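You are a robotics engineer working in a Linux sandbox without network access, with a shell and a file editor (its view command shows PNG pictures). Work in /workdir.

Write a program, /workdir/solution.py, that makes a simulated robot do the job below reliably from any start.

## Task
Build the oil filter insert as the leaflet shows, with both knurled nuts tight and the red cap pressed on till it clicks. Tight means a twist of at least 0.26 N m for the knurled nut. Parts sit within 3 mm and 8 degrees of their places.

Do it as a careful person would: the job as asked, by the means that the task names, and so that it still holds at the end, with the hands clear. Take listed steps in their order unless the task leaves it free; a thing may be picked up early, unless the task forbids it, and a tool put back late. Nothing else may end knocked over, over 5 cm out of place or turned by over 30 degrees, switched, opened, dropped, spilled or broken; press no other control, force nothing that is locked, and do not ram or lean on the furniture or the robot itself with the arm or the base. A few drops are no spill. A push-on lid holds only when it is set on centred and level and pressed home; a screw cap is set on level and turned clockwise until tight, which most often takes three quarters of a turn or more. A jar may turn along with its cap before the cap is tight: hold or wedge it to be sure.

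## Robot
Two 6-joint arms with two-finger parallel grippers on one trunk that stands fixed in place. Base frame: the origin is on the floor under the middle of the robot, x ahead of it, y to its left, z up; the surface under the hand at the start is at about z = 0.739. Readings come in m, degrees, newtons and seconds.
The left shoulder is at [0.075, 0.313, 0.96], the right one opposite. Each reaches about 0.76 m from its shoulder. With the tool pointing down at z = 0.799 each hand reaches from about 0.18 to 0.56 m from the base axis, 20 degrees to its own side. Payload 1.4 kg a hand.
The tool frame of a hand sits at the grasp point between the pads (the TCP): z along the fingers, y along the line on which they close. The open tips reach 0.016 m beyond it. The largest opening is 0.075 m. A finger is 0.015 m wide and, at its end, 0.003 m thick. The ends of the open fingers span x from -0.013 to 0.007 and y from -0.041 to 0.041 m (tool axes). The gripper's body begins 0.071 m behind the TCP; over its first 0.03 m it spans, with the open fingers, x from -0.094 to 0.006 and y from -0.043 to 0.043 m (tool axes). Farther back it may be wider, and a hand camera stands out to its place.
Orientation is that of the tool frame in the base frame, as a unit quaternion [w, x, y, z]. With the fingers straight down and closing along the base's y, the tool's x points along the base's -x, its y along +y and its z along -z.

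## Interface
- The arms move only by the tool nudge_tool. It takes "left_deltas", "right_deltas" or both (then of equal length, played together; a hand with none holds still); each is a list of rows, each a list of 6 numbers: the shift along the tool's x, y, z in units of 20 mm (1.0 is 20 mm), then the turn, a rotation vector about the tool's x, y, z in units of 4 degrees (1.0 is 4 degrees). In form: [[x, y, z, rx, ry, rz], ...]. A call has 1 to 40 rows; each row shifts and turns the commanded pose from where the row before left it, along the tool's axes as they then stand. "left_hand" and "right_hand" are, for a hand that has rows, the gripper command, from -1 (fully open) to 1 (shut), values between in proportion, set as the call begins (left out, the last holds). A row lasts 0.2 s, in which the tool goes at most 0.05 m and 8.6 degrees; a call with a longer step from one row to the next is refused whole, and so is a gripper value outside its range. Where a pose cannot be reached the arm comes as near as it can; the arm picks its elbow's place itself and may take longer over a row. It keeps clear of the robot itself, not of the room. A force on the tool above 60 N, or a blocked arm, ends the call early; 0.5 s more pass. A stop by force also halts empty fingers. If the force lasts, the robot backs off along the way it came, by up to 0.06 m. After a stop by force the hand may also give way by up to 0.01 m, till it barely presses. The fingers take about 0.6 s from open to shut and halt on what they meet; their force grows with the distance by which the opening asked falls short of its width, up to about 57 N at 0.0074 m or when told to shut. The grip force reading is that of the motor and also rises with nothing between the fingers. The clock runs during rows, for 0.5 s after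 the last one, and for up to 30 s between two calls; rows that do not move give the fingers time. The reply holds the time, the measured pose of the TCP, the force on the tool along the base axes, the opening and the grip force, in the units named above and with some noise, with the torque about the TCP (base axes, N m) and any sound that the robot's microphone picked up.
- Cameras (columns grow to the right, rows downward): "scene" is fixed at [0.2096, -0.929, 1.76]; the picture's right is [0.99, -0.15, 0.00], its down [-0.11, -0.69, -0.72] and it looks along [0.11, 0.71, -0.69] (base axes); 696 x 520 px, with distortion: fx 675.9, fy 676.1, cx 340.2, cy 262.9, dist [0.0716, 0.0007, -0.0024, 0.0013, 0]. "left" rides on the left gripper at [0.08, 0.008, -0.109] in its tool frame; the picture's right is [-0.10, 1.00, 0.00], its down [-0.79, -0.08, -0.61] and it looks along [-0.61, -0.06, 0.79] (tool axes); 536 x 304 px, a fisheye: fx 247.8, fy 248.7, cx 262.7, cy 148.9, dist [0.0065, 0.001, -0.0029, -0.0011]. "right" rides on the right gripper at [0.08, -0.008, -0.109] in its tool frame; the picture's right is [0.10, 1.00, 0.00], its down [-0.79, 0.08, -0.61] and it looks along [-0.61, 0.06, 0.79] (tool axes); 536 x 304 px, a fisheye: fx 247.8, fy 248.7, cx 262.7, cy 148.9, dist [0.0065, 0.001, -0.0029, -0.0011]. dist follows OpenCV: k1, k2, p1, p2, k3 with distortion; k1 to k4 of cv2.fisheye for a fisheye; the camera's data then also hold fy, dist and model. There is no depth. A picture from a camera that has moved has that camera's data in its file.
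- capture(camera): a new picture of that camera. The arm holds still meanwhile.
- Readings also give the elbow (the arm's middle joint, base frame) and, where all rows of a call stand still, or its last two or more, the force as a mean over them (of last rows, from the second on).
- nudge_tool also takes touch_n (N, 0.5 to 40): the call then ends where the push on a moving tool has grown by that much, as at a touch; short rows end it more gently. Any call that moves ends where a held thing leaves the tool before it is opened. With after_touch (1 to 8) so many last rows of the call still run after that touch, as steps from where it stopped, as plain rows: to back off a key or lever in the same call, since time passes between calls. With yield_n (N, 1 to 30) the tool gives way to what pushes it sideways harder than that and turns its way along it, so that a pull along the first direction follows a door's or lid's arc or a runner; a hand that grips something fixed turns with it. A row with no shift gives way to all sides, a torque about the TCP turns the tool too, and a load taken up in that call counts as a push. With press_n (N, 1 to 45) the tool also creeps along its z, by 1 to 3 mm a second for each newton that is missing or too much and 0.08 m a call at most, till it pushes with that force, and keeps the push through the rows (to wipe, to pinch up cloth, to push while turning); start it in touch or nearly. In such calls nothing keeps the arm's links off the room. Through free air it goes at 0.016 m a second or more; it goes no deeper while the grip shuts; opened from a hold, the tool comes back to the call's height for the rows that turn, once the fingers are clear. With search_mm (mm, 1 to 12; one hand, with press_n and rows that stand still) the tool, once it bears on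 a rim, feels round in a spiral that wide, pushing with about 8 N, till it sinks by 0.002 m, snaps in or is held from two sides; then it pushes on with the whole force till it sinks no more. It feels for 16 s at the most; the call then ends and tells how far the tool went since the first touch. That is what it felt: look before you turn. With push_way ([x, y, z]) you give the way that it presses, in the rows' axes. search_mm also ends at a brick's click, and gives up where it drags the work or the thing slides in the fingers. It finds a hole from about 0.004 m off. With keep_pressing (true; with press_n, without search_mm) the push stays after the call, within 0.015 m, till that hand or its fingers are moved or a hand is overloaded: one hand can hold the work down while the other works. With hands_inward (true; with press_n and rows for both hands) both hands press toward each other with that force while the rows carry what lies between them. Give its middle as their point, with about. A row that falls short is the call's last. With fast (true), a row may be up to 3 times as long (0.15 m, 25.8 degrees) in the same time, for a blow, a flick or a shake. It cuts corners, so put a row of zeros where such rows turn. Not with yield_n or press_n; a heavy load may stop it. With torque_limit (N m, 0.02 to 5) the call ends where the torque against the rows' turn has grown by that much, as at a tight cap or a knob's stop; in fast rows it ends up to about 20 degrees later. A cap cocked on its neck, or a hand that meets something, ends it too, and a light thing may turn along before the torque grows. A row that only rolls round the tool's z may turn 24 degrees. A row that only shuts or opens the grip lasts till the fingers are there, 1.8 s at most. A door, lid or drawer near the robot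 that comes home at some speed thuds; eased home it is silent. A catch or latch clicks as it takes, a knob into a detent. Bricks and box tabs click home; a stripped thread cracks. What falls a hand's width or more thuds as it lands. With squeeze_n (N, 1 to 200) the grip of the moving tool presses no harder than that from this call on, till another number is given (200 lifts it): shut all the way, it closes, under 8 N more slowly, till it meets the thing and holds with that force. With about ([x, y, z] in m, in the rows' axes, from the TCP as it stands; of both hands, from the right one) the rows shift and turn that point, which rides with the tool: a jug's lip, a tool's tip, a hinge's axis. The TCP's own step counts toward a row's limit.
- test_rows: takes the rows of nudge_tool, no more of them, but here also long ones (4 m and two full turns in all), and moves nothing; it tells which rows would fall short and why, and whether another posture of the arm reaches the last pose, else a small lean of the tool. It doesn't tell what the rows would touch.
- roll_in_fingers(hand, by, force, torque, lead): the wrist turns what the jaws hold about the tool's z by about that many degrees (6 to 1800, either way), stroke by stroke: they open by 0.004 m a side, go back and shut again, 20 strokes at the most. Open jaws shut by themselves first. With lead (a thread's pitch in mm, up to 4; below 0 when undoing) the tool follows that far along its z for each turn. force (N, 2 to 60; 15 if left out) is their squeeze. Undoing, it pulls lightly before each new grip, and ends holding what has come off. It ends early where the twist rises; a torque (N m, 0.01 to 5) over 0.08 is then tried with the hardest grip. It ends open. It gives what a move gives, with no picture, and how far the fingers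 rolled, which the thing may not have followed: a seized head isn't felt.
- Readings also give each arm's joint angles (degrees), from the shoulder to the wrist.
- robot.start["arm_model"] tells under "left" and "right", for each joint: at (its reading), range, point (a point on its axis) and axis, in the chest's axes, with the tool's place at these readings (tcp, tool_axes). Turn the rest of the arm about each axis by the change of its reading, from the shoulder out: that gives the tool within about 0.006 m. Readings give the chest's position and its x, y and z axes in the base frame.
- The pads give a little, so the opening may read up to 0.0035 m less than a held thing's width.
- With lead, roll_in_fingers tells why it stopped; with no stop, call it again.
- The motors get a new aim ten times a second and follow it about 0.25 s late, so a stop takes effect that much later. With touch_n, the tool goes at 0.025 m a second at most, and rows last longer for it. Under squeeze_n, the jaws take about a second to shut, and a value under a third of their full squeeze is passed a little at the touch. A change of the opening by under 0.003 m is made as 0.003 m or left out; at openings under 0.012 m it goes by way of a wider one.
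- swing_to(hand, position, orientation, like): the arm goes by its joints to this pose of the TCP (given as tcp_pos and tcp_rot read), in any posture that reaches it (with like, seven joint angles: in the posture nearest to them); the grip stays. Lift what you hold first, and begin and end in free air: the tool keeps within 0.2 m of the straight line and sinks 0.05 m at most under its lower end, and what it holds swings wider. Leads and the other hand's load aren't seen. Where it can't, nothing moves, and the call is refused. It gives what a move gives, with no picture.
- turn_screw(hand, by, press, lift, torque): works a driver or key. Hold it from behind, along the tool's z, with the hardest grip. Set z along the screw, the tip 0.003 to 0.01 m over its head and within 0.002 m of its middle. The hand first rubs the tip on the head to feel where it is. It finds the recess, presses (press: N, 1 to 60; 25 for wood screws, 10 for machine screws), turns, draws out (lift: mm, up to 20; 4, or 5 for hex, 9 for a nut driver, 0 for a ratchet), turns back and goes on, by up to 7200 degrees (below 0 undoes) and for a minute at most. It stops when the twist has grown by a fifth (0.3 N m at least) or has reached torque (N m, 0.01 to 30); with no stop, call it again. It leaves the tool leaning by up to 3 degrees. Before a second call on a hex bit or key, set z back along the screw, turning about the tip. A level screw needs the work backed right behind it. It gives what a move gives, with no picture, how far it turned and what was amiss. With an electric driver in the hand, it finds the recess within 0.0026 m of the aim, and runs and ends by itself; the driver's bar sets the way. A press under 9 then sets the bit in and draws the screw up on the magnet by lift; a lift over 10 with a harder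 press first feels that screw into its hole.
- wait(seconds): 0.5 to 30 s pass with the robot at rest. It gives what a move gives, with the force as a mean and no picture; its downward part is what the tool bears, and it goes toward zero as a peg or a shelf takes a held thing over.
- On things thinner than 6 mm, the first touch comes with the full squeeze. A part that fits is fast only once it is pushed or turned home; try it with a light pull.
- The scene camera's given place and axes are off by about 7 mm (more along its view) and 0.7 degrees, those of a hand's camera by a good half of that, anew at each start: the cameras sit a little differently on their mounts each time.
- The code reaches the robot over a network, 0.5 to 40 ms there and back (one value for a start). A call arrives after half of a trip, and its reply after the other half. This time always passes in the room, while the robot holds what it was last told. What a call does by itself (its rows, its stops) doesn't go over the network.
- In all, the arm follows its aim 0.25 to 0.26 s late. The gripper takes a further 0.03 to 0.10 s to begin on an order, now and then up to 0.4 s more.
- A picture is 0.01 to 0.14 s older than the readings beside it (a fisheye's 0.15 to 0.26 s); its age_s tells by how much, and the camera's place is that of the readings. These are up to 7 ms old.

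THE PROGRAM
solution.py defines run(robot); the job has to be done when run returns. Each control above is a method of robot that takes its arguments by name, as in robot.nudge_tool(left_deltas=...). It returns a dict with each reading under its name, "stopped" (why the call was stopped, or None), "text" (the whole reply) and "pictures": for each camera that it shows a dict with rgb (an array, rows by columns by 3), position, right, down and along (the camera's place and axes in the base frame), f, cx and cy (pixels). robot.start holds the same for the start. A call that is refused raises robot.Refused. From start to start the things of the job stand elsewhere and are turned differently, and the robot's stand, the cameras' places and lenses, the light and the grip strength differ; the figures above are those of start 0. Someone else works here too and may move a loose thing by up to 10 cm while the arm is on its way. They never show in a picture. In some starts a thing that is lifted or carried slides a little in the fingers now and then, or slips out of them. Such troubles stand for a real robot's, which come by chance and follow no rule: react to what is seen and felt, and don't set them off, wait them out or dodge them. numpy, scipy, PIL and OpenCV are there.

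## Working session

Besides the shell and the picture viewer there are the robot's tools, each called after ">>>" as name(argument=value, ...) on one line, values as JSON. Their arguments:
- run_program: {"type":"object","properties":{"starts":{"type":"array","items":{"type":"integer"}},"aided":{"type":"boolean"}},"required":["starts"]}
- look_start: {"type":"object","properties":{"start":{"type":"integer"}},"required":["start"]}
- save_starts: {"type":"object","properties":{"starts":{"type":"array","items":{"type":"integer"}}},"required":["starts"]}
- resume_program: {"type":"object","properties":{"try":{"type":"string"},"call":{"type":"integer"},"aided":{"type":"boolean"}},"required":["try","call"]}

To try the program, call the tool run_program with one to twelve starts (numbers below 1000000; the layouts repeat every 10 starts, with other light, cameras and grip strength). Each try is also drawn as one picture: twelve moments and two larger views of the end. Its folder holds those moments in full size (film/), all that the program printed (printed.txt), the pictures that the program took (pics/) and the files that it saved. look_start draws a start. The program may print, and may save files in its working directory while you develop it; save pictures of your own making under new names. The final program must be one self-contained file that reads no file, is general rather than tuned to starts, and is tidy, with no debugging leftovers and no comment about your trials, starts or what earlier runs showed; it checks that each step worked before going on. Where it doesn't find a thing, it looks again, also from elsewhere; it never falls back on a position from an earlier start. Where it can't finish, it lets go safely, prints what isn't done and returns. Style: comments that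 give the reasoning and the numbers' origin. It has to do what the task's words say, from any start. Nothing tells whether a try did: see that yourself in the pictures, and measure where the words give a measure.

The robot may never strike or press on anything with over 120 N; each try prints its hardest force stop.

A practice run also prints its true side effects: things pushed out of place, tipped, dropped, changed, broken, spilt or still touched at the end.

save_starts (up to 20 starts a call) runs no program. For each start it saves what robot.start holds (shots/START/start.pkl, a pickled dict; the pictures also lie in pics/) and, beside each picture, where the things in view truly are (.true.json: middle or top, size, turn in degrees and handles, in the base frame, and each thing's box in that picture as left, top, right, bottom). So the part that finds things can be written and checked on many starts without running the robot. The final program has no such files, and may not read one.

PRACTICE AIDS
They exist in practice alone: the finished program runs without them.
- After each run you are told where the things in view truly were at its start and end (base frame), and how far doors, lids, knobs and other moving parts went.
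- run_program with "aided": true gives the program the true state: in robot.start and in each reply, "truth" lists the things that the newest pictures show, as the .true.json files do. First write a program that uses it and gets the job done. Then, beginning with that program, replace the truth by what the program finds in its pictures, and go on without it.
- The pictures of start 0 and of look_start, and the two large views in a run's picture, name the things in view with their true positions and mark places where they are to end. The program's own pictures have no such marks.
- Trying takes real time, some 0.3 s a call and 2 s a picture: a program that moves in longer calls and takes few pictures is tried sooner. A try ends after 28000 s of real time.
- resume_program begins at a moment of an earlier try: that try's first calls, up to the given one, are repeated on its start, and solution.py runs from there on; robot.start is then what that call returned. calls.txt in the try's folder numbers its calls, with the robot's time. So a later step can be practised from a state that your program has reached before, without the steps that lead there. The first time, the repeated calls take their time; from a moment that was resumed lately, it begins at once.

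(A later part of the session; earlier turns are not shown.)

>>> run_program(starts=[33,34,39,31,32,38], aided=true)

```text
start 33: the program ran to its end; ended at 630 s after 320 calls; force stops 0; side effects: none; picture: runs/034_start33/film.png
truly, at the start (base frame, m): filter candle middle [0.373, 0.377, 0.802], turned -79.0 degrees; filter candle middle [0.428, 0.388, 0.802], turned -79.0 degrees; filter candle middle [0.384, 0.322, 0.802], turned -79.0 degrees; filter candle middle [0.439, 0.333, 0.802], turned -79.0 degrees; filter candle middle [0.471, -0.008, 0.802], turned -88.0 degrees; filter candle middle [0.527, -0.006, 0.802], turned -88.0 degrees; filter candle middle [0.474, -0.064, 0.802], turned -88.0 degrees; filter candle middle [0.53, -0.062, 0.802], turned -88.0 degrees; distance tube middle [0.377, 0.578, 0.813], turned -94.0 degrees; distance tube middle [0.368, 0.463, 0.813], turned -94.0 degrees; bronze bush middle [0.527, 0.344, 0.745], turned 39.0 degrees; drive shaft middle [0.372, 0.52, 0.817], turned -94.0 degrees; top plate middle [0.593, -0.191, 0.742], turned 13.0 degrees; gear wheel middle [0.355, -0.099, 0.738], turned -98.0 degrees; retaining cap middle [0.247, 0.508, 0.738], turned -43.0 degrees; knurled nut middle [0.426, -0.25, 0.739], turned -118.0 degrees
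truly, at the end (base frame, m): filter candle middle [0.373, 0.377, 0.802], turned -79.0 degrees; filter candle middle [0.428, 0.388, 0.802], turned -79.0 degrees; filter candle middle [0.384, 0.322, 0.802], turned -79.0 degrees; filter candle middle [0.525, 0.165, 0.818], turned -101.0 degrees; filter candle middle [0.471, -0.008, 0.802], turned -88.0 degrees; filter candle middle [0.527, -0.006, 0.802], turned -88.0 degrees; filter candle middle [0.474, -0.064, 0.802], turned -88.0 degrees; filter candle middle [0.53, -0.062, 0.802], turned -88.0 degrees; distance tube middle [0.377, 0.578, 0.813], turned -94.0 degrees; distance tube middle [0.368, 0.463, 0.813], turned -94.0 degrees; bronze bush middle [0.524, 0.132, 0.791], turned -134.0 degrees; drive shaft middle [0.582, 0.098, 0.763], turned 90.0 degrees; top plate middle [0.593, -0.191, 0.742], turned 13.0 degrees; gear wheel middle [0.355, -0.099, 0.738], turned -98.0 degrees; retaining cap middle [0.247, 0.508, 0.738], turned -43.0 degrees; knurled nut middle [0.426, -0.25, 0.739], turned -118.0 degrees

start 34: the program ran to its end; ended at 864 s after 451 calls; force stops 1, the hardest at 60 N; side effects: cf shaft is still touched; picture: runs/034_start34/film.png
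truly, at the start (base frame, m): filter candle middle [0.325, 0.239, 0.807], turned -107.0 degrees; filter candle middle [0.378, 0.223, 0.807], turned -107.0 degrees; filter candle middle [0.308, 0.186, 0.807], turned -107.0 degrees; filter candle middle [0.362, 0.169, 0.807], turned -107.0 degrees; filter candle middle [0.452, -0.162, 0.807], turned -92.0 degrees; filter candle middle [0.508, -0.164, 0.807], turned -92.0 degrees; filter candle middle [0.45, -0.218, 0.807], turned -92.0 degrees; filter candle middle [0.506, -0.22, 0.807], turned -92.0 degrees; distance tube middle [0.415, 0.426, 0.818], turned -75.0 degrees; distance tube middle [0.444, 0.314, 0.818], turned -75.0 degrees; bronze bush middle [0.561, 0.118, 0.75], turned -82.0 degrees; drive shaft middle [0.43, 0.37, 0.822], turned -75.0 degrees; top plate middle [0.439, -0.354, 0.747], turned -99.0 degrees; gear wheel middle [0.305, -0.095, 0.743], turned -133.0 degrees; retaining cap middle [0.326, 0.014, 0.743], turned -164.0 degrees; knurled nut middle [0.303, -0.349, 0.744], turned 39.0 degrees
truly, at the end (base frame, m): filter candle middle [0.325, 0.239, 0.807], turned -107.0 degrees; filter candle middle [0.535, 0.009, 0.823], turned -125.0 degrees; filter candle middle [0.308, 0.186, 0.807], turned -107.0 degrees; filter candle middle [0.362, 0.169, 0.807], turned -107.0 degrees; filter candle middle [0.452, -0.162, 0.807], turned -92.0 degrees; filter candle middle [0.508, -0.164, 0.807], turned -92.0 degrees; filter candle middle [0.45, -0.218, 0.807], turned -92.0 degrees; filter candle middle [0.506, -0.22, 0.807], turned -92.0 degrees; distance tube middle [0.411, 0.427, 0.818], turned -76.0 degrees; distance tube middle [0.44, 0.314, 0.818], turned -76.0 degrees; bronze bush middle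 [0.462, 0.014, 0.773], turned -126.0 degrees; drive shaft middle [0.424, 0.371, 0.823], turned -45.0 degrees; top plate middle [0.439, -0.354, 0.747], turned -99.0 degrees; retaining cap middle [0.326, 0.014, 0.743], turned -164.0 degrees; knurled nut middle [0.303, -0.349, 0.744], turned 39.0 degrees; knurled nut middle [0.273, 0.094, 0.744], turned 96.0 degrees
Looking again, since the left arm was stopped in row 9 (left hand): the force on the tool passed its limit at 60 N (the readings are from after the stop); the commanded pose is now the measured one.

start 39: the program ran to its end; ended at 791 s after 408 calls; force stops 0; side effects: cf shaft is still touched; picture: runs/034_start39/film.png
truly, at the start (base frame, m): filter candle middle [0.502, 0.186, 0.812], turned -86.0 degrees; filter candle middle [0.558, 0.19, 0.812], turned -86.0 degrees; filter candle middle [0.506, 0.13, 0.812], turned -86.0 degrees; filter candle middle [0.562, 0.134, 0.812], turned -86.0 degrees; filter candle middle [0.382, -0.18, 0.812], turned -78.0 degrees; filter candle middle [0.437, -0.168, 0.812], turned -78.0 degrees; filter candle middle [0.394, -0.235, 0.812], turned -78.0 degrees; filter candle middle [0.448, -0.223, 0.812], turned -78.0 degrees; distance tube middle [0.493, 0.395, 0.823], turned -54.0 degrees; distance tube middle [0.561, 0.302, 0.823], turned -54.0 degrees; bronze bush middle [0.394, 0.274, 0.755], turned -54.0 degrees; drive shaft middle [0.527, 0.348, 0.827], turned -54.0 degrees; top plate middle [0.648, -0.341, 0.751], turned -169.0 degrees; gear wheel middle [0.503, -0.373, 0.747], turned -107.0 degrees; retaining cap middle [0.446, -0.061, 0.748], turned -177.0 degrees; knurled nut middle [0.482, 0.067, 0.748], turned -161.0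 degrees
truly, at the end (base frame, m): filter candle middle [0.502, 0.186, 0.812], turned -86.0 degrees; filter candle middle [0.558, 0.19, 0.812], turned -86.0 degrees; filter candle middle [0.506, 0.13, 0.812], turned -86.0 degrees; filter candle middle [0.562, 0.134, 0.812], turned -86.0 degrees; filter candle middle [0.616, -0.018, 0.828], turned -71.0 degrees; filter candle middle [0.437, -0.168, 0.812], turned -78.0 degrees; filter candle middle [0.394, -0.235, 0.812], turned -78.0 degrees; filter candle middle [0.448, -0.223, 0.812], turned -78.0 degrees; distance tube middle [0.493, 0.395, 0.823], turned -54.0 degrees; distance tube middle [0.561, 0.302, 0.823], turned -54.0 degrees; bronze bush middle [0.558, -0.047, 0.778], turned 88.0 degrees; drive shaft middle [0.55, -0.037, 0.861], turned -88.0 degrees; top plate middle [0.648, -0.341, 0.751], turned -169.0 degrees; gear wheel middle [0.503, -0.373, 0.747], turned -107.0 degrees; retaining cap middle [0.446, -0.061, 0.748], turned -177.0 degrees; knurled nut middle [0.414, 0.195, 0.748], turned 156.0 degrees

start 31: the program ran to its end; ended at 610 s after 303 calls; force stops 1, the hardest at 60 N; side effects: cf shaft is still touched; picture: runs/034_start31/film.png
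truly, at the start (base frame, m): filter candle middle [0.487, 0.209, 0.806], turned -94.0 degrees; filter candle middle [0.543, 0.205, 0.806], turned -94.0 degrees; filter candle middle [0.484, 0.153, 0.806], turned -94.0 degrees; filter candle middle [0.54, 0.149, 0.806], turned -94.0 degrees; filter candle middle [0.498, -0.122, 0.806], turned -103.0 degrees; filter candle middle [0.552, -0.135, 0.806], turned -103.0 degrees; filter candle middle [0.485, -0.177, 0.806], turned -103.0 degrees; filter candle middle [0.54, -0.19, 0.806], turned -103.0 degrees; distance tube middle [0.491, 0.444, 0.816], turned -116.0 degrees; distance tube middle [0.439, 0.34, 0.816], turned -116.0 degrees; bronze bush middle [0.631, 0.158, 0.749], turned -132.0 degrees; drive shaft middle [0.465, 0.392, 0.82], turned -116.0 degrees; top plate middle [0.524, -0.329, 0.745], turned -96.0 degrees; gear wheel middle [0.376, -0.211, 0.741], turned -92.0 degrees; retaining cap middle [0.686, 0.289, 0.742], turned 158.0 degrees; knurled nut middle [0.408, 0.106, 0.742], turned -160.0 degrees
truly, at the end (base frame, m): filter candle middle [0.487, 0.209, 0.806], turned -94.0 degrees; filter candle middle [0.543, 0.205, 0.806], turned -94.0 degrees; filter candle middle [0.484, 0.153, 0.806], turned -94.0 degrees; filter candle middle [0.54, 0.149, 0.806], turned -94.0 degrees; filter candle middle [0.498, -0.122, 0.806], turned -103.0 degrees; filter candle middle [0.552, -0.135, 0.806], turned -103.0 degrees; filter candle middle [0.645, 0.015, 0.822], turned -90.0 degrees; filter candle middle [0.54, -0.19, 0.806], turned -103.0 degrees; distance tube middle [0.489, 0.444, 0.816], turned -116.0 degrees; distance tube middle [0.438, 0.34, 0.816], turned -116.0 degrees; bronze bush middle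 [0.582, -0.007, 0.789], turned -98.0 degrees; drive shaft middle [0.581, -0.007, 0.858], turned 126.0 degrees; top plate middle [0.524, -0.329, 0.745], turned -96.0 degrees; gear wheel middle [0.376, -0.211, 0.741], turned -92.0 degrees; retaining cap middle [0.686, 0.289, 0.742], turned 158.0 degrees; knurled nut middle [0.408, 0.106, 0.742], turned -160.0 degrees

start 32: the program ran to its end; ended at 778 s after 399 calls; force stops 0; side effects: cf shaft is still touched; picture: runs/034_start32/film.png
truly, at the start (base frame, m): filter candle middle [0.449, 0.291, 0.804], turned -92.0 degrees; filter candle middle [0.505, 0.288, 0.804], turned -92.0 degrees; filter candle middle [0.447, 0.235, 0.804], turned -92.0 degrees; filter candle middle [0.503, 0.232, 0.804], turned -92.0 degrees; filter candle middle [0.492, -0.105, 0.804], turned -83.0 degrees; filter candle middle [0.548, -0.098, 0.804], turned -83.0 degrees; filter candle middle [0.5, -0.161, 0.804], turned -83.0 degrees; filter candle middle [0.555, -0.154, 0.804], turned -83.0 degrees; distance tube middle [0.525, 0.481, 0.815], turned -101.0 degrees; distance tube middle [0.504, 0.367, 0.815], turned -101.0 degrees; bronze bush middle [0.426, 0.449, 0.747], turned -129.0 degrees; drive shaft middle [0.514, 0.424, 0.819], turned -101.0 degrees; top plate middle [0.529, -0.278, 0.744], turned -88.0 degrees; gear wheel middle [0.393, -0.076, 0.74], turned 79.0 degrees; retaining cap middle [0.583, 0.219, 0.74], turned 79.0 degrees; knurled nut middle [0.527, -0.04, 0.741], turned 82.0 degrees
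truly, at the end (base frame, m): filter candle middle [0.62, 0.088, 0.82], turned -114.0 degrees; filter candle middle [0.505, 0.288, 0.804], turned -92.0 degrees; filter candle middle [0.447, 0.235, 0.804], turned -92.0 degrees; filter candle middle [0.503, 0.232, 0.804], turned -92.0 degrees; filter candle middle [0.492, -0.105, 0.804], turned -83.0 degrees; filter candle middle [0.548, -0.098, 0.804], turned -83.0 degrees; filter candle middle [0.5, -0.161, 0.804], turned -83.0 degrees; filter candle middle [0.555, -0.154, 0.804], turned -83.0 degrees; distance tube middle [0.525, 0.481, 0.815], turned -101.0 degrees; distance tube middle [0.503, 0.367, 0.815], turned -101.0 degrees; bronze bush middle [0.564, 0.068, 0.77], turned -166.0 degrees; drive shaft middle [0.566, 0.067, 0.84], turned 178.0 degrees; top plate middle [0.529, -0.278, 0.744], turned -88.0 degrees; gear wheel middle [0.393, -0.076, 0.74], turned 79.0 degrees; retaining cap middle [0.583, 0.219, 0.74], turned 79.0 degrees; knurled nut middle [0.527, -0.04, 0.741], turned 82.0 degrees

start 38: the program ran to its end; ended at 780 s after 410 calls; force stops 0; side effects: cf shaft is still touched; picture: runs/034_start38/film.png
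truly, at the start (base frame, m): filter candle middle [0.413, 0.223, 0.81], turned -73.0 degrees; filter candle middle [0.467, 0.239, 0.81], turned -73.0 degrees; filter candle middle [0.429, 0.169, 0.81], turned -73.0 degrees; filter candle middle [0.483, 0.185, 0.81], turned -73.0 degrees; filter candle middle [0.418, -0.133, 0.81], turned -87.0 degrees; filter candle middle [0.474, -0.13, 0.81], turned -87.0 degrees; filter candle middle [0.421, -0.189, 0.81], turned -87.0 degrees; filter candle middle [0.477, -0.186, 0.81], turned -87.0 degrees; distance tube middle [0.525, 0.437, 0.821], turned -58.0 degrees; distance tube middle [0.587, 0.339, 0.821], turned -58.0 degrees; bronze bush middle [0.427, 0.379, 0.753], turned 179.0 degrees; drive shaft middle [0.556, 0.388, 0.825], turned -58.0 degrees; top plate middle [0.53, -0.344, 0.749], turned -73.0 degrees; gear wheel middle [0.339, -0.216, 0.745], turned 96.0 degrees; retaining cap middle [0.321, 0.046, 0.746], turned 51.0 degrees; knurled nut middle [0.345, -0.008, 0.746], turned 63.0 degrees
truly, at the end (base frame, m): filter candle middle [0.413, 0.223, 0.81], turned -73.0 degrees; filter candle middle [0.467, 0.239, 0.81], turned -73.0 degrees; filter candle middle [0.429, 0.169, 0.81], turned -73.0 degrees; filter candle middle [0.483, 0.185, 0.81], turned -73.0 degrees; filter candle middle [0.568, 0.018, 0.826], turned -62.0 degrees; filter candle middle [0.474, -0.13, 0.81], turned -87.0 degrees; filter candle middle [0.421, -0.189, 0.81], turned -87.0 degrees; filter candle middle [0.477, -0.186, 0.81], turned -87.0 degrees; distance tube middle [0.525, 0.437, 0.821], turned -58.0 degrees; distance tube middle [0.586, 0.339, 0.821], turned -58.0 degrees; bronze bush middle [0.52, -0.006, 0.784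], turned 55.0 degrees; drive shaft middle [0.511, 0.004, 0.857], turned -91.0 degrees; top plate middle [0.53, -0.344, 0.749], turned -73.0 degrees; gear wheel middle [0.339, -0.216, 0.745], turned 96.0 degrees; retaining cap middle [0.321, 0.046, 0.746], turned 51.0 degrees; knurled nut middle [0.345, -0.008, 0.746], turned 63.0 degrees
```

```bash
cd /workdir && cat src/a_basics.py src/c_parts.py src/d_hand.py src/f_arm.py
```

```text
"""Builds the oil filter insert: bush, shaft, 8 candles, 2 tubes, top plate, 2 nuts, gear, cap.

The arms' readings are several degrees off, so each arm first calibrates itself on the drilled
base, which is bolted to the bench. All later work is done in the base's frame, here "the world":
origin on the bench under the middle of the base, y along the line of the two tie rods, z up.
Parts are found and measured by laying their known outlines on the edges in the pictures.
The base is too far off for a hand that points straight down, so every grasp leans; a small
planner chooses the hand, its lean and its heading for reach and clearance.
Lengths are in metres and angles in radians, unless a name or a comment says otherwise.
"""
import collections
import functools
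import itertools

import cv2
import numpy as np
from scipy.ndimage import gaussian_filter1d, maximum_filter
from scipy.spatial import ConvexHull
from scipy.spatial.distance import cdist
from scipy.spatial.transform import Rotation

MM = 1e-3
DEG = np.pi / 180
EX, EY, EZ = np.eye(3)
norm = np.linalg.norm


class Trouble(Exception):
    """A step did not work out."""


# ---------------------------------------------------------------- geometry
# A pose is a 4 x 4 matrix; most helpers also take stacks of them.

def unit(v):
    return v / (norm(v, axis=-1, keepdims=True) + 1e-12)


def turn(axis, angle):
    """Rotation matrices about coordinate axis 0, 1 or 2."""
    angle = np.asarray(angle, float)
    i, j = (axis + 1) % 3, (axis + 2) % 3
    R = np.zeros(angle.shape + (3, 3))
    R[..., axis, axis] = 1
    R[..., i, i] = R[..., j, j] = np.cos(angle)
    R[..., j, i] = np.sin(angle)
    R[..., i, j] = -np.sin(angle)
    return R


def rot_exp(v):
    return cv2.Rodrigues(np.array(v, float))[0]


def rot_log(R):
    return Rotation.from_matrix(R).as_rotvec()


def pose(p=(0, 0, 0), R=np.eye(3)):
    p, R = np.asarray(p, float), np.asarray(R, float)
    T = np.zeros(np.broadcast_shapes(p.shape[:-1], R.shape[:-2]) + (4, 4))
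    T[..., :3, :3], T[..., :3, 3], T[..., 3, 3] = R, p, 1
    return T


def inv(T):
    R = np.swapaxes(T[..., :3, :3], -1, -2)
    return pose(-(R @ T[..., :3, 3:])[..., 0], R)


def apply(T, P):
    """Points P (n x 3) carried by each pose of T."""
    return np.asarray(P, float) @ np.swapaxes(T[..., :3, :3], -1, -2) + T[..., None, :3, 3]


def point(T, p):
    return T[..., :3, :3] @ np.asarray(p, float) + T[..., :3, 3]


def shifted(T, d):
    return pose(T[..., :3, 3] + d, T[..., :3, :3])


def moved(T, d):
    """T shifted by d[:3] and turned about its own origin by the rotation vector d[3:]."""
    return pose(T[:3, 3] + d[:3], rot_exp(d[3:]) @ T[:3, :3])


def offset(A, B):
    """The d for which moved(B, d) is A."""
    return np.r_[A[:3, 3] - B[:3, 3], rot_log(A[:3, :3] @ B[:3, :3].T)]


def upright(p, yaw=0.0):
    return pose(p, turn(2, yaw))


def yaw_of(T):
    return np.arctan2(T[..., 1, 0], T[..., 0, 0])


def lean_of(T):
    return np.arccos(np.clip(T[..., 2, 2], -1, 1))


def wrap(angle, period=2 * np.pi):
    return (angle + period / 2) % period - period / 2


def ring(radius, count, z=0.0, phase=0.0):
    a = phase + np.arange(count) * 2 * np.pi / count
    return np.c_[radius * np.cos(a), radius * np.sin(a), np.full(count, z)]


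def grid(*axes):
    return np.stack(np.meshgrid(*axes, indexing="ij"), -1).reshape(-1, len(axes))


def attitude(heading, lean):
    """Tool axes with a level closing line and the fingers leaning from down toward heading."""
    return turn(2, heading) @ turn(1, np.pi - np.asarray(lean))


# ---------------------------------------------------------------- arm kinematics
# Link lengths and joint ranges are those of robot.start["arm_model"], with the right arm's
# signs. Poses here are relative to the point where the first axis meets the shoulder's level.

SHOULDER, UPPER_ARM, WRIST = 0.02, 0.264, 0.074
FOREARM, TOOL = np.array([-0.06, 0, 0.245]), np.array([0.044, 0, 0.1663])
JOINT_LOW = np.array([-148, -88, 2, -88, 2, -118]) * DEG
JOINT_HIGH = np.array([148, 118, 175, 88, 178, 118]) * DEG
STRETCHED = 22 * DEG  # the elbow is straight at 14 degrees; keep away from that


def chain(q):
    """The tool's pose, and a point on each joint's axis and its direction."""
    R1 = turn(2, q[..., 0])
    R2 = R1 @ turn(1, q[..., 1])
    R3 = R2 @ turn(1, q[..., 2])
    R4 = R3 @ turn(1, q[..., 3])
    R = R4 @ turn(0, q[..., 4] - np.pi / 2) @ turn(2, q[..., 5])
    shoulder = R1[..., 0] * SHOULDER
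    elbow = shoulder + R2[..., 2] * UPPER_ARM
    wrist = elbow + R3 @ FOREARM
    hub = wrist + R4[..., 2] * WRIST
    points = np.stack([0 * hub, shoulder, elbow, wrist, hub, hub], -2)
    axes = np.stack([R1[..., 2], R1[..., 1], R1[..., 1], R1[..., 1], R4[..., 0], R[..., 2]], -2)
    return pose(hub + R @ TOOL, R), points, axes


def joints_for(T):
    """Joint angles with the elbow up; a pose out of reach gives a straight elbow."""
    hub = T[..., :3, 3] - T[..., :3, :3] @ TOOL
    q1 = np.arctan2(hub[..., 1], hub[..., 0])
    M = turn(2, -q1) @ T[..., :3, :3]
    pitch = np.arctan2(M[..., 0, 2], M[..., 2, 2]) % (2 * np.pi)
    q5 = np.arccos(np.clip(M[..., 1, 2], -1, 1))
    N = turn(0, np.pi / 2 - q5) @ turn(1, -pitch) @ M
    x = np.hypot(hub[..., 0], hub[..., 1]) - SHOULDER - WRIST * np.sin(pitch)
    z = hub[..., 2] - WRIST * np.cos(pitch)
    a, b = UPPER_ARM, norm(FOREARM)
    bend = np.arccos(np.clip((x * x + z * z - a * a - b * b) / (2 * a * b), -1, 1))
    q2 = np.arctan2(x, z) - np.arctan2(b * np.sin(bend), a + b * np.cos(bend))
    q3 = bend + np.arctan2(-FOREARM[0], FOREARM[2])
    return np.stack([q1, q2, q3, pitch - q2 - q3, q5, np.arctan2(N[..., 1, 0], N[..., 0, 0])], -1)


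def joint_room(q):
    """How far the joint that is nearest to its end still is from it."""
    room = np.minimum(q - JOINT_LOW, JOINT_HIGH - q).min(-1)
    return np.minimum(room, (q[..., 2] - STRETCHED) / 3)


def motion_per_joint(points, axes, at):
    """6 x 6: shift of the point at, and turn, for a unit turn of each joint."""
    return np.c_[np.cross(axes, at - points), axes].T


def sag_levers(q):
    """For the three pitch joints: how far out from each the weight behind it hangs."""
    T, points, axes = chain(q)
    weight = points[..., 4, :] + 0.06 * T[..., :3, 2]
    levers = np.cross(axes[..., 1:4, :], weight[..., None, :] - points[..., 1:4, :])
    return -levers[..., 2]



# ---------------------------------------------------------------- the kit
# For clearance, what stands on the bench is a set of posts: upright boxes with rounded corners,
# as rows of x, y, yaw, half length, half width, rounding radius and top.

def post(centre, radius, top, half=(0, 0), yaw=0.0):
    return np.array([[centre[0], centre[1], yaw, *half, radius, top]])


def ball_row(a, b, radius, count):
    return np.c_[np.linspace(a, b, count), np.full(count, radius)]


class Shape:
    """A part that is round about its z axis, measured in mm from its lowest point.

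    sections are (from z, to z, radius there, radius here), circles are (z, radius) of the rims and
    colour borders that show, bores are (z, radius) of dark holes; more is any further outline.
    face is the height of the edges by which it is searched for, holds are the heights at which
    the fingers may take it, with their tips above floor, period is the turn after which it looks
    and fits the same, and tilts are the angles of its axis at which it can rest on a flat top.
    """

    def __init__(self, name, sections, circles=(), bores=(), more=(), sides=None,
                 face=0, holds=(), floor=0, period=0, tilts=(0,), paint=None, close_up=None):
        self.name, self.face, self.holds, self.period = name, face * MM, np.array(holds) * MM, period * DEG
        self.sections, self.floor, self.paint = np.array(sections, float) * MM, floor * MM, paint
        self.sides = self.sections if sides is None else self.sections[list(sides)]
        self.height, self.radius = self.sections[:, 1].max(), self.sections[:, 2:].max()
        edges = [circle_edge(r * MM, z * MM) for z, r in circles]
        edges += [circle_edge(r * MM, z * MM, brighter=1) for z, r in bores]
        self.edges = np.vstack(edges + list(more) + [np.zeros((0, 10))])
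        self.close_up = self.edges if close_up is None else np.vstack(close_up)
        self.balls = np.vstack([self.section_balls(*section) for section in self.sections])
        self.rests = [self.resting(tilt * DEG) for tilt in tilts]

    def resting(self, tilt):
        """The pose with that tilt in which the middle is over the origin and the lowest point at 0."""
        lowest = (self.sections[:, :2] * np.cos(tilt) - self.sections[:, 2:] * np.sin(tilt)).min()
        return pose([-self.height / 2 * np.sin(tilt), 0, -lowest], turn(1, tilt))

    @staticmethod
    def section_balls(low, high, *radii):
        radius, half = max(radii), (high - low) / 2
        if half >= radius:
            return ball_row((low + radius) * EZ, (high - radius) * EZ, radius, int(2 * half / radius))
        half = max(half, 3 * MM)
        centres = np.vstack([ring(r, int(r / (2 * MM)) + 3, low + half)
                             for r in np.arange(radius - half, 0, -16 * MM)] + [(low + half) * EZ])
        return np.c_[centres, np.full(len(centres), half)]

    def width_at(self, z):
        """What the pads, 8 mm to either side of z, close on."""
        low, high = self.sections[:, :2].T
        return 2 * self.sections[(low < z + 8 * MM) & (high > z - 8 * MM), 2:].max()

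    def columns(self, T, grow=0.0):
        low, high, radius = self.sections[:, 0], self.sections[:, 1], self.sections[:, 2:]
        radius = radius.max(1) if grow >= 0 else radius.min(1)
        return np.c_[T[:3, 3] + np.outer(low - grow, T[:3, 2]), np.tile(T[:3, 2], (len(low), 1)),
                     high - low + 2 * grow, radius + grow]

    def posts(self, T):
        axis, rows = T[:3, 2], []
        level = norm(axis[:2])
        for low, high, *radii in self.sections:
            middle, half = point(T, (low + high) / 2 * EZ), (high - low) / 2
            top = middle[2] + half * abs(axis[2]) + max(radii) * level
            # Seen from above, a leaning cylinder is a box whose corners are the rounder the steeper it is.
            corner = max(radii) * abs(axis[2])
            rows.append(post(middle, corner, top, (half * level, max(radii) - corner),
                             np.arctan2(axis[1], axis[0])))
        return np.vstack(rows)

    def outline(self, view, T, others=()):
        """The edges that show in the view with the thing at T among other columns."""
        eye = point(inv(T), view.eye)
        far, bearing = np.hypot(eye[0], eye[1]) + 1e-9, np.arctan2(eye[1], eye[0])
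        edges = [self.close_up if norm(eye) < 0.27 else self.edges]
        for low, high, r0, r1 in self.sides:
            grazing = (r0 + (eye[2] - low) * (r1 - r0) / (high - low)) / far
            for side in (-1, 1) if abs(grazing) < 0.9 else ():
                out = turn(2, bearing + side * np.arccos(grazing))[:, 0]
                edges.append(line_edge(out * r0 + EZ * low, out * r1 + EZ * high, out))
        outline = carried(T, np.vstack(edges))
        hiding = np.vstack([self.columns(T, -0.15 * MM), np.reshape(others, (-1, 8))])
        return outline[view.sees(outline[:, :3], hiding)]

    def tint(self, views, T, others=()):
        """About 1 where the views show the shape's paint, if it has any, with the thing at T."""
        if self.paint is None:
            return 1.0
        spots, hue = apply(T, self.paint[0]), self.paint[1]
        light = np.vstack([sample(v.light, v.pixels(spots))[v.sees(spots, others)] for v in views] + [np.ones(3)])
        return np.median(np.log(light + DARKNESS) @ hue)


class Block(Shape):
    """A rack: a box on the bench, with its half sides and its top in mm."""

    def __init__(self, name, half, top, period):
        self.half = np.array(half) * MM
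        super().__init__(name, [(0, top, min(half), min(half))], more=[box_edge(self.half, top * MM)],
                         sides=[], face=top, period=period)

    def posts(self, T):
        return post(T[:3, 3], 0, self.height, self.half, yaw_of(T))


class Thing:
    """A shape at its pose T. It has to rise by depth to come free of what it sits in or on; on
    the way down, the close fit begins at the height mouth."""

    def __init__(self, shape, T, depth=0.0, mouth=None):
        self.shape, self.T, self.depth, self.mouth = shape, T, depth, depth if mouth is None else mouth

    @property
    def place(self):
        return self.T[:3, 3]

    @property
    def middle(self):
        return point(self.T, self.shape.height / 2 * EZ)


def gear_teeth():
    """24 teeth between the radii of 23 and 27 mm; the first is 4.5 degrees from the square's axis."""
    angles = (15 * np.arange(24)[:, None] + 4.5 + [-4.7, -1.7, 1.7, 4.7]).ravel() * DEG
    corners = turn(2, angles)[:, :, 0] * np.tile([23, 27, 27, 23], 24)[:, None] * MM + 14 * MM * EZ
    along = unit(np.roll(corners, -1, 0) - corners)
    return np.c_[(np.roll(corners, -1, 0) + corners) / 2, along, np.cross(along, EZ), np.zeros(96)]


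# Weights for the logarithms of red, green and blue light. They give 1 for a pale red cap and for
# the plate's yellow rings, and about 0 for grey steel; wood and brass give about 0 with RED, too.
RED, YELLOW = np.array([1, -1.6, 0.6]) / 1.3, np.array([0.5, 0.5, -1]) / 1.1
DISC_TOP = 40 * MM
PITCH_RADIUS = 60 * MM
STATIONS = ring(PITCH_RADIUS, 10, phase=np.pi / 2)[:, :2]
ROD_PLACES, SOCKETS = STATIONS[[0, 5]], STATIONS[[1, 2, 3, 4, 6, 7, 8, 9]]
BASE = Shape("base", [(8, 40, 78, 78)], circles=[(40, 78)], bores=[(40, 12.5)], sides=[],
             more=[circle_edge(8.5 * MM, DISC_TOP, s, 1) for s in SOCKETS])
BASE_FOOT = Block("base", (90, 90), 8, 90)
ROD = Shape("rod", [(0, 116, 4, 4), (116, 122, 4, 2)], circles=[(122, 2)])
RACK = Block("candle rack", (52.7, 52.7), 24, 90)
HOLDER = Block("shaft holder", (26, 84), 32, 180)
BUSH = Shape("bush", [(0, 2, 10, 12), (2, 17, 12, 12), (17, 29, 18, 17.6)], sides=[1, 2],
             circles=[(2, 12), (17, 18), (29, 17.6)], bores=[(29, 8.4)], face=29, holds=[23], floor=17,
             tilts=[0, 180, 90, 68])
SHAFT = Shape("shaft", [(0, 26, 7, 7), (26, 32, 12, 12), (32, 106, 9, 9), (106, 138, 7, 7),
                        (138, 151, 6, 6), (151, 161, 2.5, 2.5)], sides=[0, 1, 2, 3],
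              circles=[(26, 12), (32, 12), (106, 9), (138, 7)], holds=[70, 92, 122], period=90, tilts=[92.5])
CANDLE = Shape("candle", [(0, 16, 8, 8), (16, 24, 11, 11), (24, 108, 10.5, 10.5), (108, 116, 11, 11),
                          (116, 119, 7, 7), (119, 127, 7, 3)],
               circles=[(16, 11), (24, 11), (108, 11), (116, 11), (116, 7), (127, 3)], holds=[78, 98, 112],
               tilts=[90])
TUBE = Shape("tube", [(0, 100, 8, 8)], circles=[(0, 8), (100, 8)], bores=[(100, 5.2)], 
             holds=[50, 70, 83, 94], tilts=[90])
PLATE = Shape("top plate", [(0, 6, 75, 75), (6, 22, 17.5, 17.5)], circles=[(6, 75), (22, 17.5)],
              bores=[(22, 7.6)], sides=[1], face=6, holds=[15], floor=6, period=180,
              more=[circle_edge(7.6 * MM, 6 * MM, s) for s in SOCKETS]
              + [circle_edge(r * MM, 6 * MM, s) for s in ROD_PLACES for r in (4.6, 9.3)],
              paint=(np.vstack([ring(7 * MM, 6, 6 * MM) + [*s, 0] for s in ROD_PLACES]), YELLOW))
NUT = Shape("nut", [(0, 4, 10, 10), (4, 16, 12.8, 12.8)], circles=[(0, 10), (4, 12.8), (16, 12.8)],
            bores=[(16, 4.2)], sides=[1], face=16, holds=[9], tilts=[0, 180, 90])
GEAR_HOLE = box_edge((5.7 * MM, 5.7 * MM), 14 * MM, 1, 0.8 * MM)
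GEAR = Shape("gear", [(0, 14, 27, 27)], circles=[(14, 24)], sides=[], face=14, holds=[8], period=90,
             more=[GEAR_HOLE], close_up=[GEAR_HOLE, gear_teeth()])
CAP = Shape("cap", [(0, 13, 9, 9), (13, 15, 9, 7)], circles=[(0, 9), (13, 9)], sides=[0], face=13, holds=[8],
            paint=(ring(5 * MM, 8, 15 * MM), RED), tilts=[0, 180, 90])
STOWAGE = {  # what each rack holds: shape, where its foot is, and how deep it sits, in mm
    RACK: [(CANDLE, (x, y, 8), 16) for x in (-28, 28) for y in (-28, 28)],
    HOLDER: [(SHAFT, (0, 0, 6), 26), (TUBE, (0, -58, 32), 23), (TUBE, (0, 58, 32), 23)]}
WEIGHTS = {BUSH: 1.2, SHAFT: 2.4, CANDLE: 0.8, TUBE: 0.9, PLATE: 3.0, NUT: 0.5, GEAR: 1.9, CAP: 0.0}  # newtons
STEPS = [  # the leaflet's: shape, places (the far candles first), and foot, depth and mouth in mm
    (BUSH, [(0, 0)], 23, 17, 17), (SHAFT, [(0, 0)], 26, 26, 26),
    (CANDLE, SOCKETS[np.argsort(-SOCKETS[:, 0])], 24, 16, 16), (TUBE, ROD_PLACES, 40, 122, 122),
    (PLATE, [(0, 0)], 140, 47, 35), (NUT, ROD_PLACES, 152.3, 9.7, 9.7),
    (GEAR, [(0, 0)], 162.5, 24.5, 12), (CAP, [(0, 0)], 178, 9, 9)]
KIT = {RACK: 2, HOLDER: 1, **{shape: len(places) for shape, places, *_ in STEPS}}


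# ---------------------------------------------------------------- the hand
# Tool frame, mm. The spans are those of the robot's description; the fingers' taper, the
# camera's stalk and the motor were measured in pictures of one hand taken by the other.

OPEN = 75 * MM
FINGER = np.array([  # corners of one finger: x, thickness from the pad outward, z
    [4, 0, 16], [-3, -0.6, 16], [4, 2, 16], [-3, 2, 16], [7, 0, 8], [7, 3, 8], [7, 23, -54],
    [7, 23, -66], [7, 3, -66], [-90, 3, -66], [-90, 23, -66], [-90, 3, -60], [-90, 23, -60]]) * MM
FINGERTIP = np.array([4, 0, 16]) * MM  # the edge with which the shut, leaning hand touches a level top
BODY = grid([-94, 7], [-43, 43], [-60, -125]) * MM
FINGER_EDGES = np.array([  # the edges of a finger that the hand's camera sees against the room
    [[7, 2.4, 11], [7, 5.9, -8]], [[7, 6.6, -14], [7, 15.1, -34]], [[-8, -0.6, 9], [-52, 2.6, -36]]]) * MM


def hand_blockers(width, camera):
    """Fingers and body as convex pieces (rows of plane equations) in the camera's frame."""
    pieces = [(FINGER + EY * width / 2) * [1, side, 1] for side in (-1, 1)] + [BODY]
    planes = [ConvexHull(apply(inv(camera), corners)).equations for corners in pieces]
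    return [np.unique(p.round(6), axis=0) - [0, 0, 0, 0.5 * MM] for p in planes]


def finger_outline(width):
    edges = []
    for side in (-1, 1):
        for (a, b), out in zip(FINGER_EDGES, (1, 1, -1)):
            a, b = ((p + EY * width / 2) * [1, side, 1] for p in (a, b))
            edges.append(line_edge(a, b, EY * side * out, 1, 1.5 * MM))
    return np.vstack(edges)


# For clearance the hand is a set of balls: rows of x, y, z and radius.
FINGER_BALLS = np.vstack([  # z, thickness there, and the x of both edges
    ball_row([front - t / 2, t / 2, z], [back + t / 2, t / 2, z], t / 2, count)
    for z, t, front, back, count in [
        (14.5, 3, 5, -4, 2), (9, 3.2, 7, -9, 3), (2, 4.4, 7, -16, 4), (-6, 5.8, 7, -24, 5),
        (-15, 7.5, 7, -33, 5), (-25, 11, 7, -43, 5), (-36, 16, 7, -56, 5), (-52, 23, 7, -95, 7)]]) * MM
BODY_BALLS = np.vstack(
    [ball_row([1, -38, z], [1, 38, z], 6, 7) for z in (-70, -95)]                    # the rail's edges
    + [ball_row([x, -28, -84], [x, 28, -84], 18, 3) for x in (-15, -46, -78)]        # the rail
    + [ball_row([-44, 0, -120], [-44, 0, -170], 38, 3),                              # the motors
       ball_row([0, 0, -122], [66, 0, -122], 10, 6),                                 # the stalk
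       ball_row([88, -9, -120], [88, 9, -120], 17, 3)]) * MM                         # the camera


def hand_balls(width):
    finger = FINGER_BALLS + [0, width / 2, 0, 0]
    return np.vstack([finger, finger * [1, -1, 1, 1], BODY_BALLS])

# ---------------------------------------------------------------- one arm

class Arm:
    """Moves one arm in the world. Postures q are joint readings, with the right arm's signs."""
    ROW_SHIFT, ROW_TURN = 28 * MM, 6 * DEG  # well inside a row's limits of 50 mm and 8.6 degrees
    # Friction lets a motor trail its aim by up to SLACK, and its gears let the link trail the
    # motor by up to LASH. Both were measured by moving the joints to and fro.
    SLACK = np.array([0.12, 0.3, 0.2, 0.17, 0.17, 0.15]) * DEG
    LASH = np.array([0.115, 0, 0, 0, 0.07, 0.04]) * DEG
    STIFFNESS = np.array([80, 80, 80, 10, 10, 10])  # N m per radian, from torque against deflection
    REST = 3  # still rows at the end of a move; with fewer the arm is still swinging when read

    def __init__(self, robot, name, world):
        self.robot, self.name, self.side = robot, name, 1 if name == "left" else -1
        self.foot = np.array(robot.start["chest position"]) + [0.06, 0.3 * self.side, 0]
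        self.lash, self.opening = np.zeros(6), OPEN
        self.load = 0.0  # the upward force on the held thing, or with the fingertips, that the aim allows for
        self.heard = ""
        self.read(robot.start)
        self.forget_aim()
        self.first_picture = robot.start["pictures"][name]
        mount = inv(self.read_pose) @ given_pose(self.first_picture)
        self.model = ArmModel(pose(self.foot - world), mount)
        self.held, self.grip = None, None  # the thing in the fingers, and its pose in the tool's frame

    def read(self, reply):
        """Takes in a reply. Joint angles and tool pose are both rounded, so they are merged."""
        self.reply = reply
        self.width = reply[self.name + "_width"]
        self.heard += reply.get("heard") or ""
        w, *xyz = reply[self.name + "_tcp_rot"]
        self.read_pose = pose(reply[self.name + "_tcp_pos"], Rotation.from_quat([*xyz, w]).as_matrix())
        q = np.delete(reply[self.name + "_joint angles"], 2) * DEG
        if self.side > 0:
            q = q * [-1, 1, 1, 1, -1, -1] + [0, 0, 0, 0, np.pi, 0]
        T, points, axes = chain(q)
        J = motion_per_joint(points, axes, T[:3, 3])
        rounding = np.diag(np.r_[[0.1 * MM] * 3, [0.04 * DEG] * 3] ** 2) / (0.035 * DEG) ** 2
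        self.motors = q + J.T @ np.linalg.solve(J @ J.T + rounding, offset(self.read_pose, shifted(T, self.foot)))

    @property
    def q(self):
        return self.motors - self.lash

    @property
    def lead(self):
        return self.slack + self.lash

    @property
    def tool(self):
        return self.model.tool(self.q)

    @property
    def carried(self):
        return self.tool @ self.grip

    def send(self, postures, opening=None, **options):
        """One row for each posture. Tells whether a torque limit ended the move."""
        if opening is not None:
            self.opening = opening
            options[self.name + "_hand"] = float(np.clip(1 - 2 * opening / OPEN, -1, 1))
        for first in range(0, len(postures), 40):
            part = np.vstack([self.aim, postures[first:first + 40]])
            T = chain(part)[0]
            steps = inv(T[:-1]) @ T[1:]
            rows = np.c_[steps[:, :3, 3] / (20 * MM), rot_log(steps[:, :3, :3]) / (4 * DEG)]
            options[self.name + "_deltas"] = rows.round(5).tolist()
            before = self.motors
            try:
                self.read(self.robot.nudge_tool(**options))
            except self.robot.Refused as refusal:
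                raise Trouble(f"the {self.name} arm refused a move: {refusal}") from refusal
            self.take_up(part, before)
            stopped = self.reply["stopped"]
            if stopped:
                self.forget_aim()
            self.check_hold()
            if stopped and "torque_limit" not in options:
                raise Trouble(f"the {self.name} arm was {stopped}")
            if stopped:
                return True
        return False

    def check_hold(self):
        if self.held and self.width < 6 * MM:
            name, self.held, self.load = self.held.shape.name, None, 0.0
            raise Trouble(f"the {name} slipped out of the fingers")

    def take_up(self, aims, before):
        """Keeps track of slack and lash along a path of aims, which moved the motors from before."""
        path = []
        for aim in aims[1:]:
            self.aim, self.slack = aim, np.clip(self.slack + aim - self.aim, -self.SLACK, self.SLACK)
            path.append(aim - self.slack)
        for step in np.diff([before, *(path - path[-1] + self.motors)], axis=0):
            self.lash = np.clip(self.lash + step, -self.LASH, self.LASH)

    def forget_aim(self):
        """After a stop, the robot aims at where the arm is."""
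        self.aim, (self.slack, self.droop) = self.motors, np.zeros((2, 6))
        self.load = max(self.load, 0.0)

    def strain(self, q):
        """How far the soft joints give way to the load at the posture q."""
        T, points, axes = self.model.links(q)
        at = point(T @ self.grip, self.held.shape.height / 2 * EZ) if self.held else point(T, FINGERTIP)
        return motion_per_joint(points, axes, at)[2] * self.load / self.STIFFNESS

    @property
    def meant(self):
        """The posture that the aim stands for; droop is by how much the arm misses it."""
        return self.aim - self.lead - self.strain(self.q)

    @property
    def target(self):
        """Where the tool would be if nothing but the load acted on it."""
        return self.model.tool(self.meant - self.droop)

    def bear(self, load, step=1.0):
        """Takes up a load by step newtons a row, without moving. A load below 0 presses down."""
        rows, unloaded = int(abs(load - self.load) / step) + 2, self.aim - self.strain(self.q)
        self.load = load
        ramp = list(np.linspace(self.aim, unloaded + self.strain(self.q), rows))
        return self.send(ramp[1:] + ramp[-1:] * self.REST)

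    def rest(self, rows=1, **options):
        return self.send([self.aim] * rows, **options)

    def rows_to(self, a, b):
        """Postures from a to b that start and end gently."""
        T = chain(np.linspace(a, b, 9))[0]
        steps = inv(T[:-1]) @ T[1:]
        count = 8 * max(norm(steps[:, :3, 3], axis=1).max() / self.ROW_SHIFT,
                        norm(rot_log(steps[:, :3, :3]), axis=1).max() / self.ROW_TURN)
        speed = np.r_[0.3, 0.7, np.ones(int(count)), 0.7, 0.3]
        return list(a + np.outer(np.cumsum(speed) / speed.sum(), b - a))

    def follow(self, corners, **options):
        """Goes through free air by way of these postures."""
        corners = [self.aim, *(q + self.strain(q) for q in corners)]
        rows = [q for a, b in zip(corners, corners[1:]) for q in self.rows_to(a, b)]
        self.send(rows + rows[-1:] * self.REST, **options)
        if abs(self.q - self.meant).max() > 4 * DEG:
            self.forget_aim()
            raise Trouble(f"the {self.name} arm fell short")
        # The robot's own aim is not told, and rounding lets this copy of it drift.
        self.aim = self.aim + (0.1 if self.held else 0.4) * (self.q - self.meant)
        self.droop = self.meant - self.q

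    def line(self, T, start, step):
        """Poses along the straight line from the pose start to T."""
        d = offset(T, start)
        count = int(max(norm(d[:3]) / step, norm(d[3:]) / self.ROW_TURN) + 0.999) or 1
        return [moved(start, d * k / count) for k in range(1, count + 1)]

    def trace(self, poses, **options):
        """Takes the tool through the poses, one a row, with the aim leading by the dead band."""
        q, room = self.model.joints(np.array([self.target, *poses]))
        if room[1:].min() < min(room[0], 0) - 1 * DEG:
            raise Trouble(f"the {self.name} arm does not reach there")
        rows, lead, most = [], self.lead, self.SLACK + self.LASH
        for posture, step in zip(q[1:], np.diff(q, axis=0)):
            lead = np.clip(lead + 8 * step, -most, most)
            rows.append(self.meant + posture - q[0] + lead + self.strain(posture))
        return self.send(rows + rows[-1:] * self.REST, **options)

    def glide(self, T, step=8 * MM, **options):
        """Goes along a straight line to T, by at most step a row."""
        return self.trace(self.line(T, self.target, step), **options)

    def approach(self, T, legs, back=None):
        """Glides to T through free air. Every call ends half a millimetre off at random, so the
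        droop is averaged over stops at these distances (mm) before T; going back would add slack."""
        back = unit(self.target[:3, 3] - T[:3, 3]) if back is None else back
        for count, left in enumerate((*legs, 0)):
            self.glide(shifted(T, back * left * MM))
            self.droop = self.droop + (self.meant - self.q - self.droop) / (1.4 + 0.5 * count)

    def view(self, picture):
        return View(picture, self.model.camera(self.q), hand_blockers(self.width, self.model.mount))

    def look(self):
        """A new picture. It is a quarter of a second old, so the arm first stands that long."""
        self.read(self.robot.wait(seconds=0.5))
        self.check_hold()
        return self.view(self.robot.capture(camera=self.name)["pictures"][self.name])

    def balls(self, q, width, loaded=True):
        """The hand, the arm's links and the held thing as balls in the world, for each posture."""
        T, points, _ = self.model.links(q)
        own = hand_balls(width)
        if self.held and loaded:
            load = self.held.shape.balls
            own = np.vstack([own, np.c_[apply(self.grip, load[:, :3]), load[:, 3]]])
        centres = np.concatenate([apply(T, own[:, :3]), LINK_BALLS @ points[..., 1:5, :]], -2)
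        return centres, np.r_[own[:, 3], [45 * MM] * len(LINK_BALLS)]


# Balls on the links, as blends of shoulder, elbow, wrist and the hand's hub.
LINK_BALLS = np.vstack([np.linspace([0.4, 0.6, 0, 0], [0, 1, 0, 0], 2),
                        np.linspace([0, 0.8, 0.2, 0], [0, 0, 1, 0], 5), [0, 0, 0.5, 0.5]])
```

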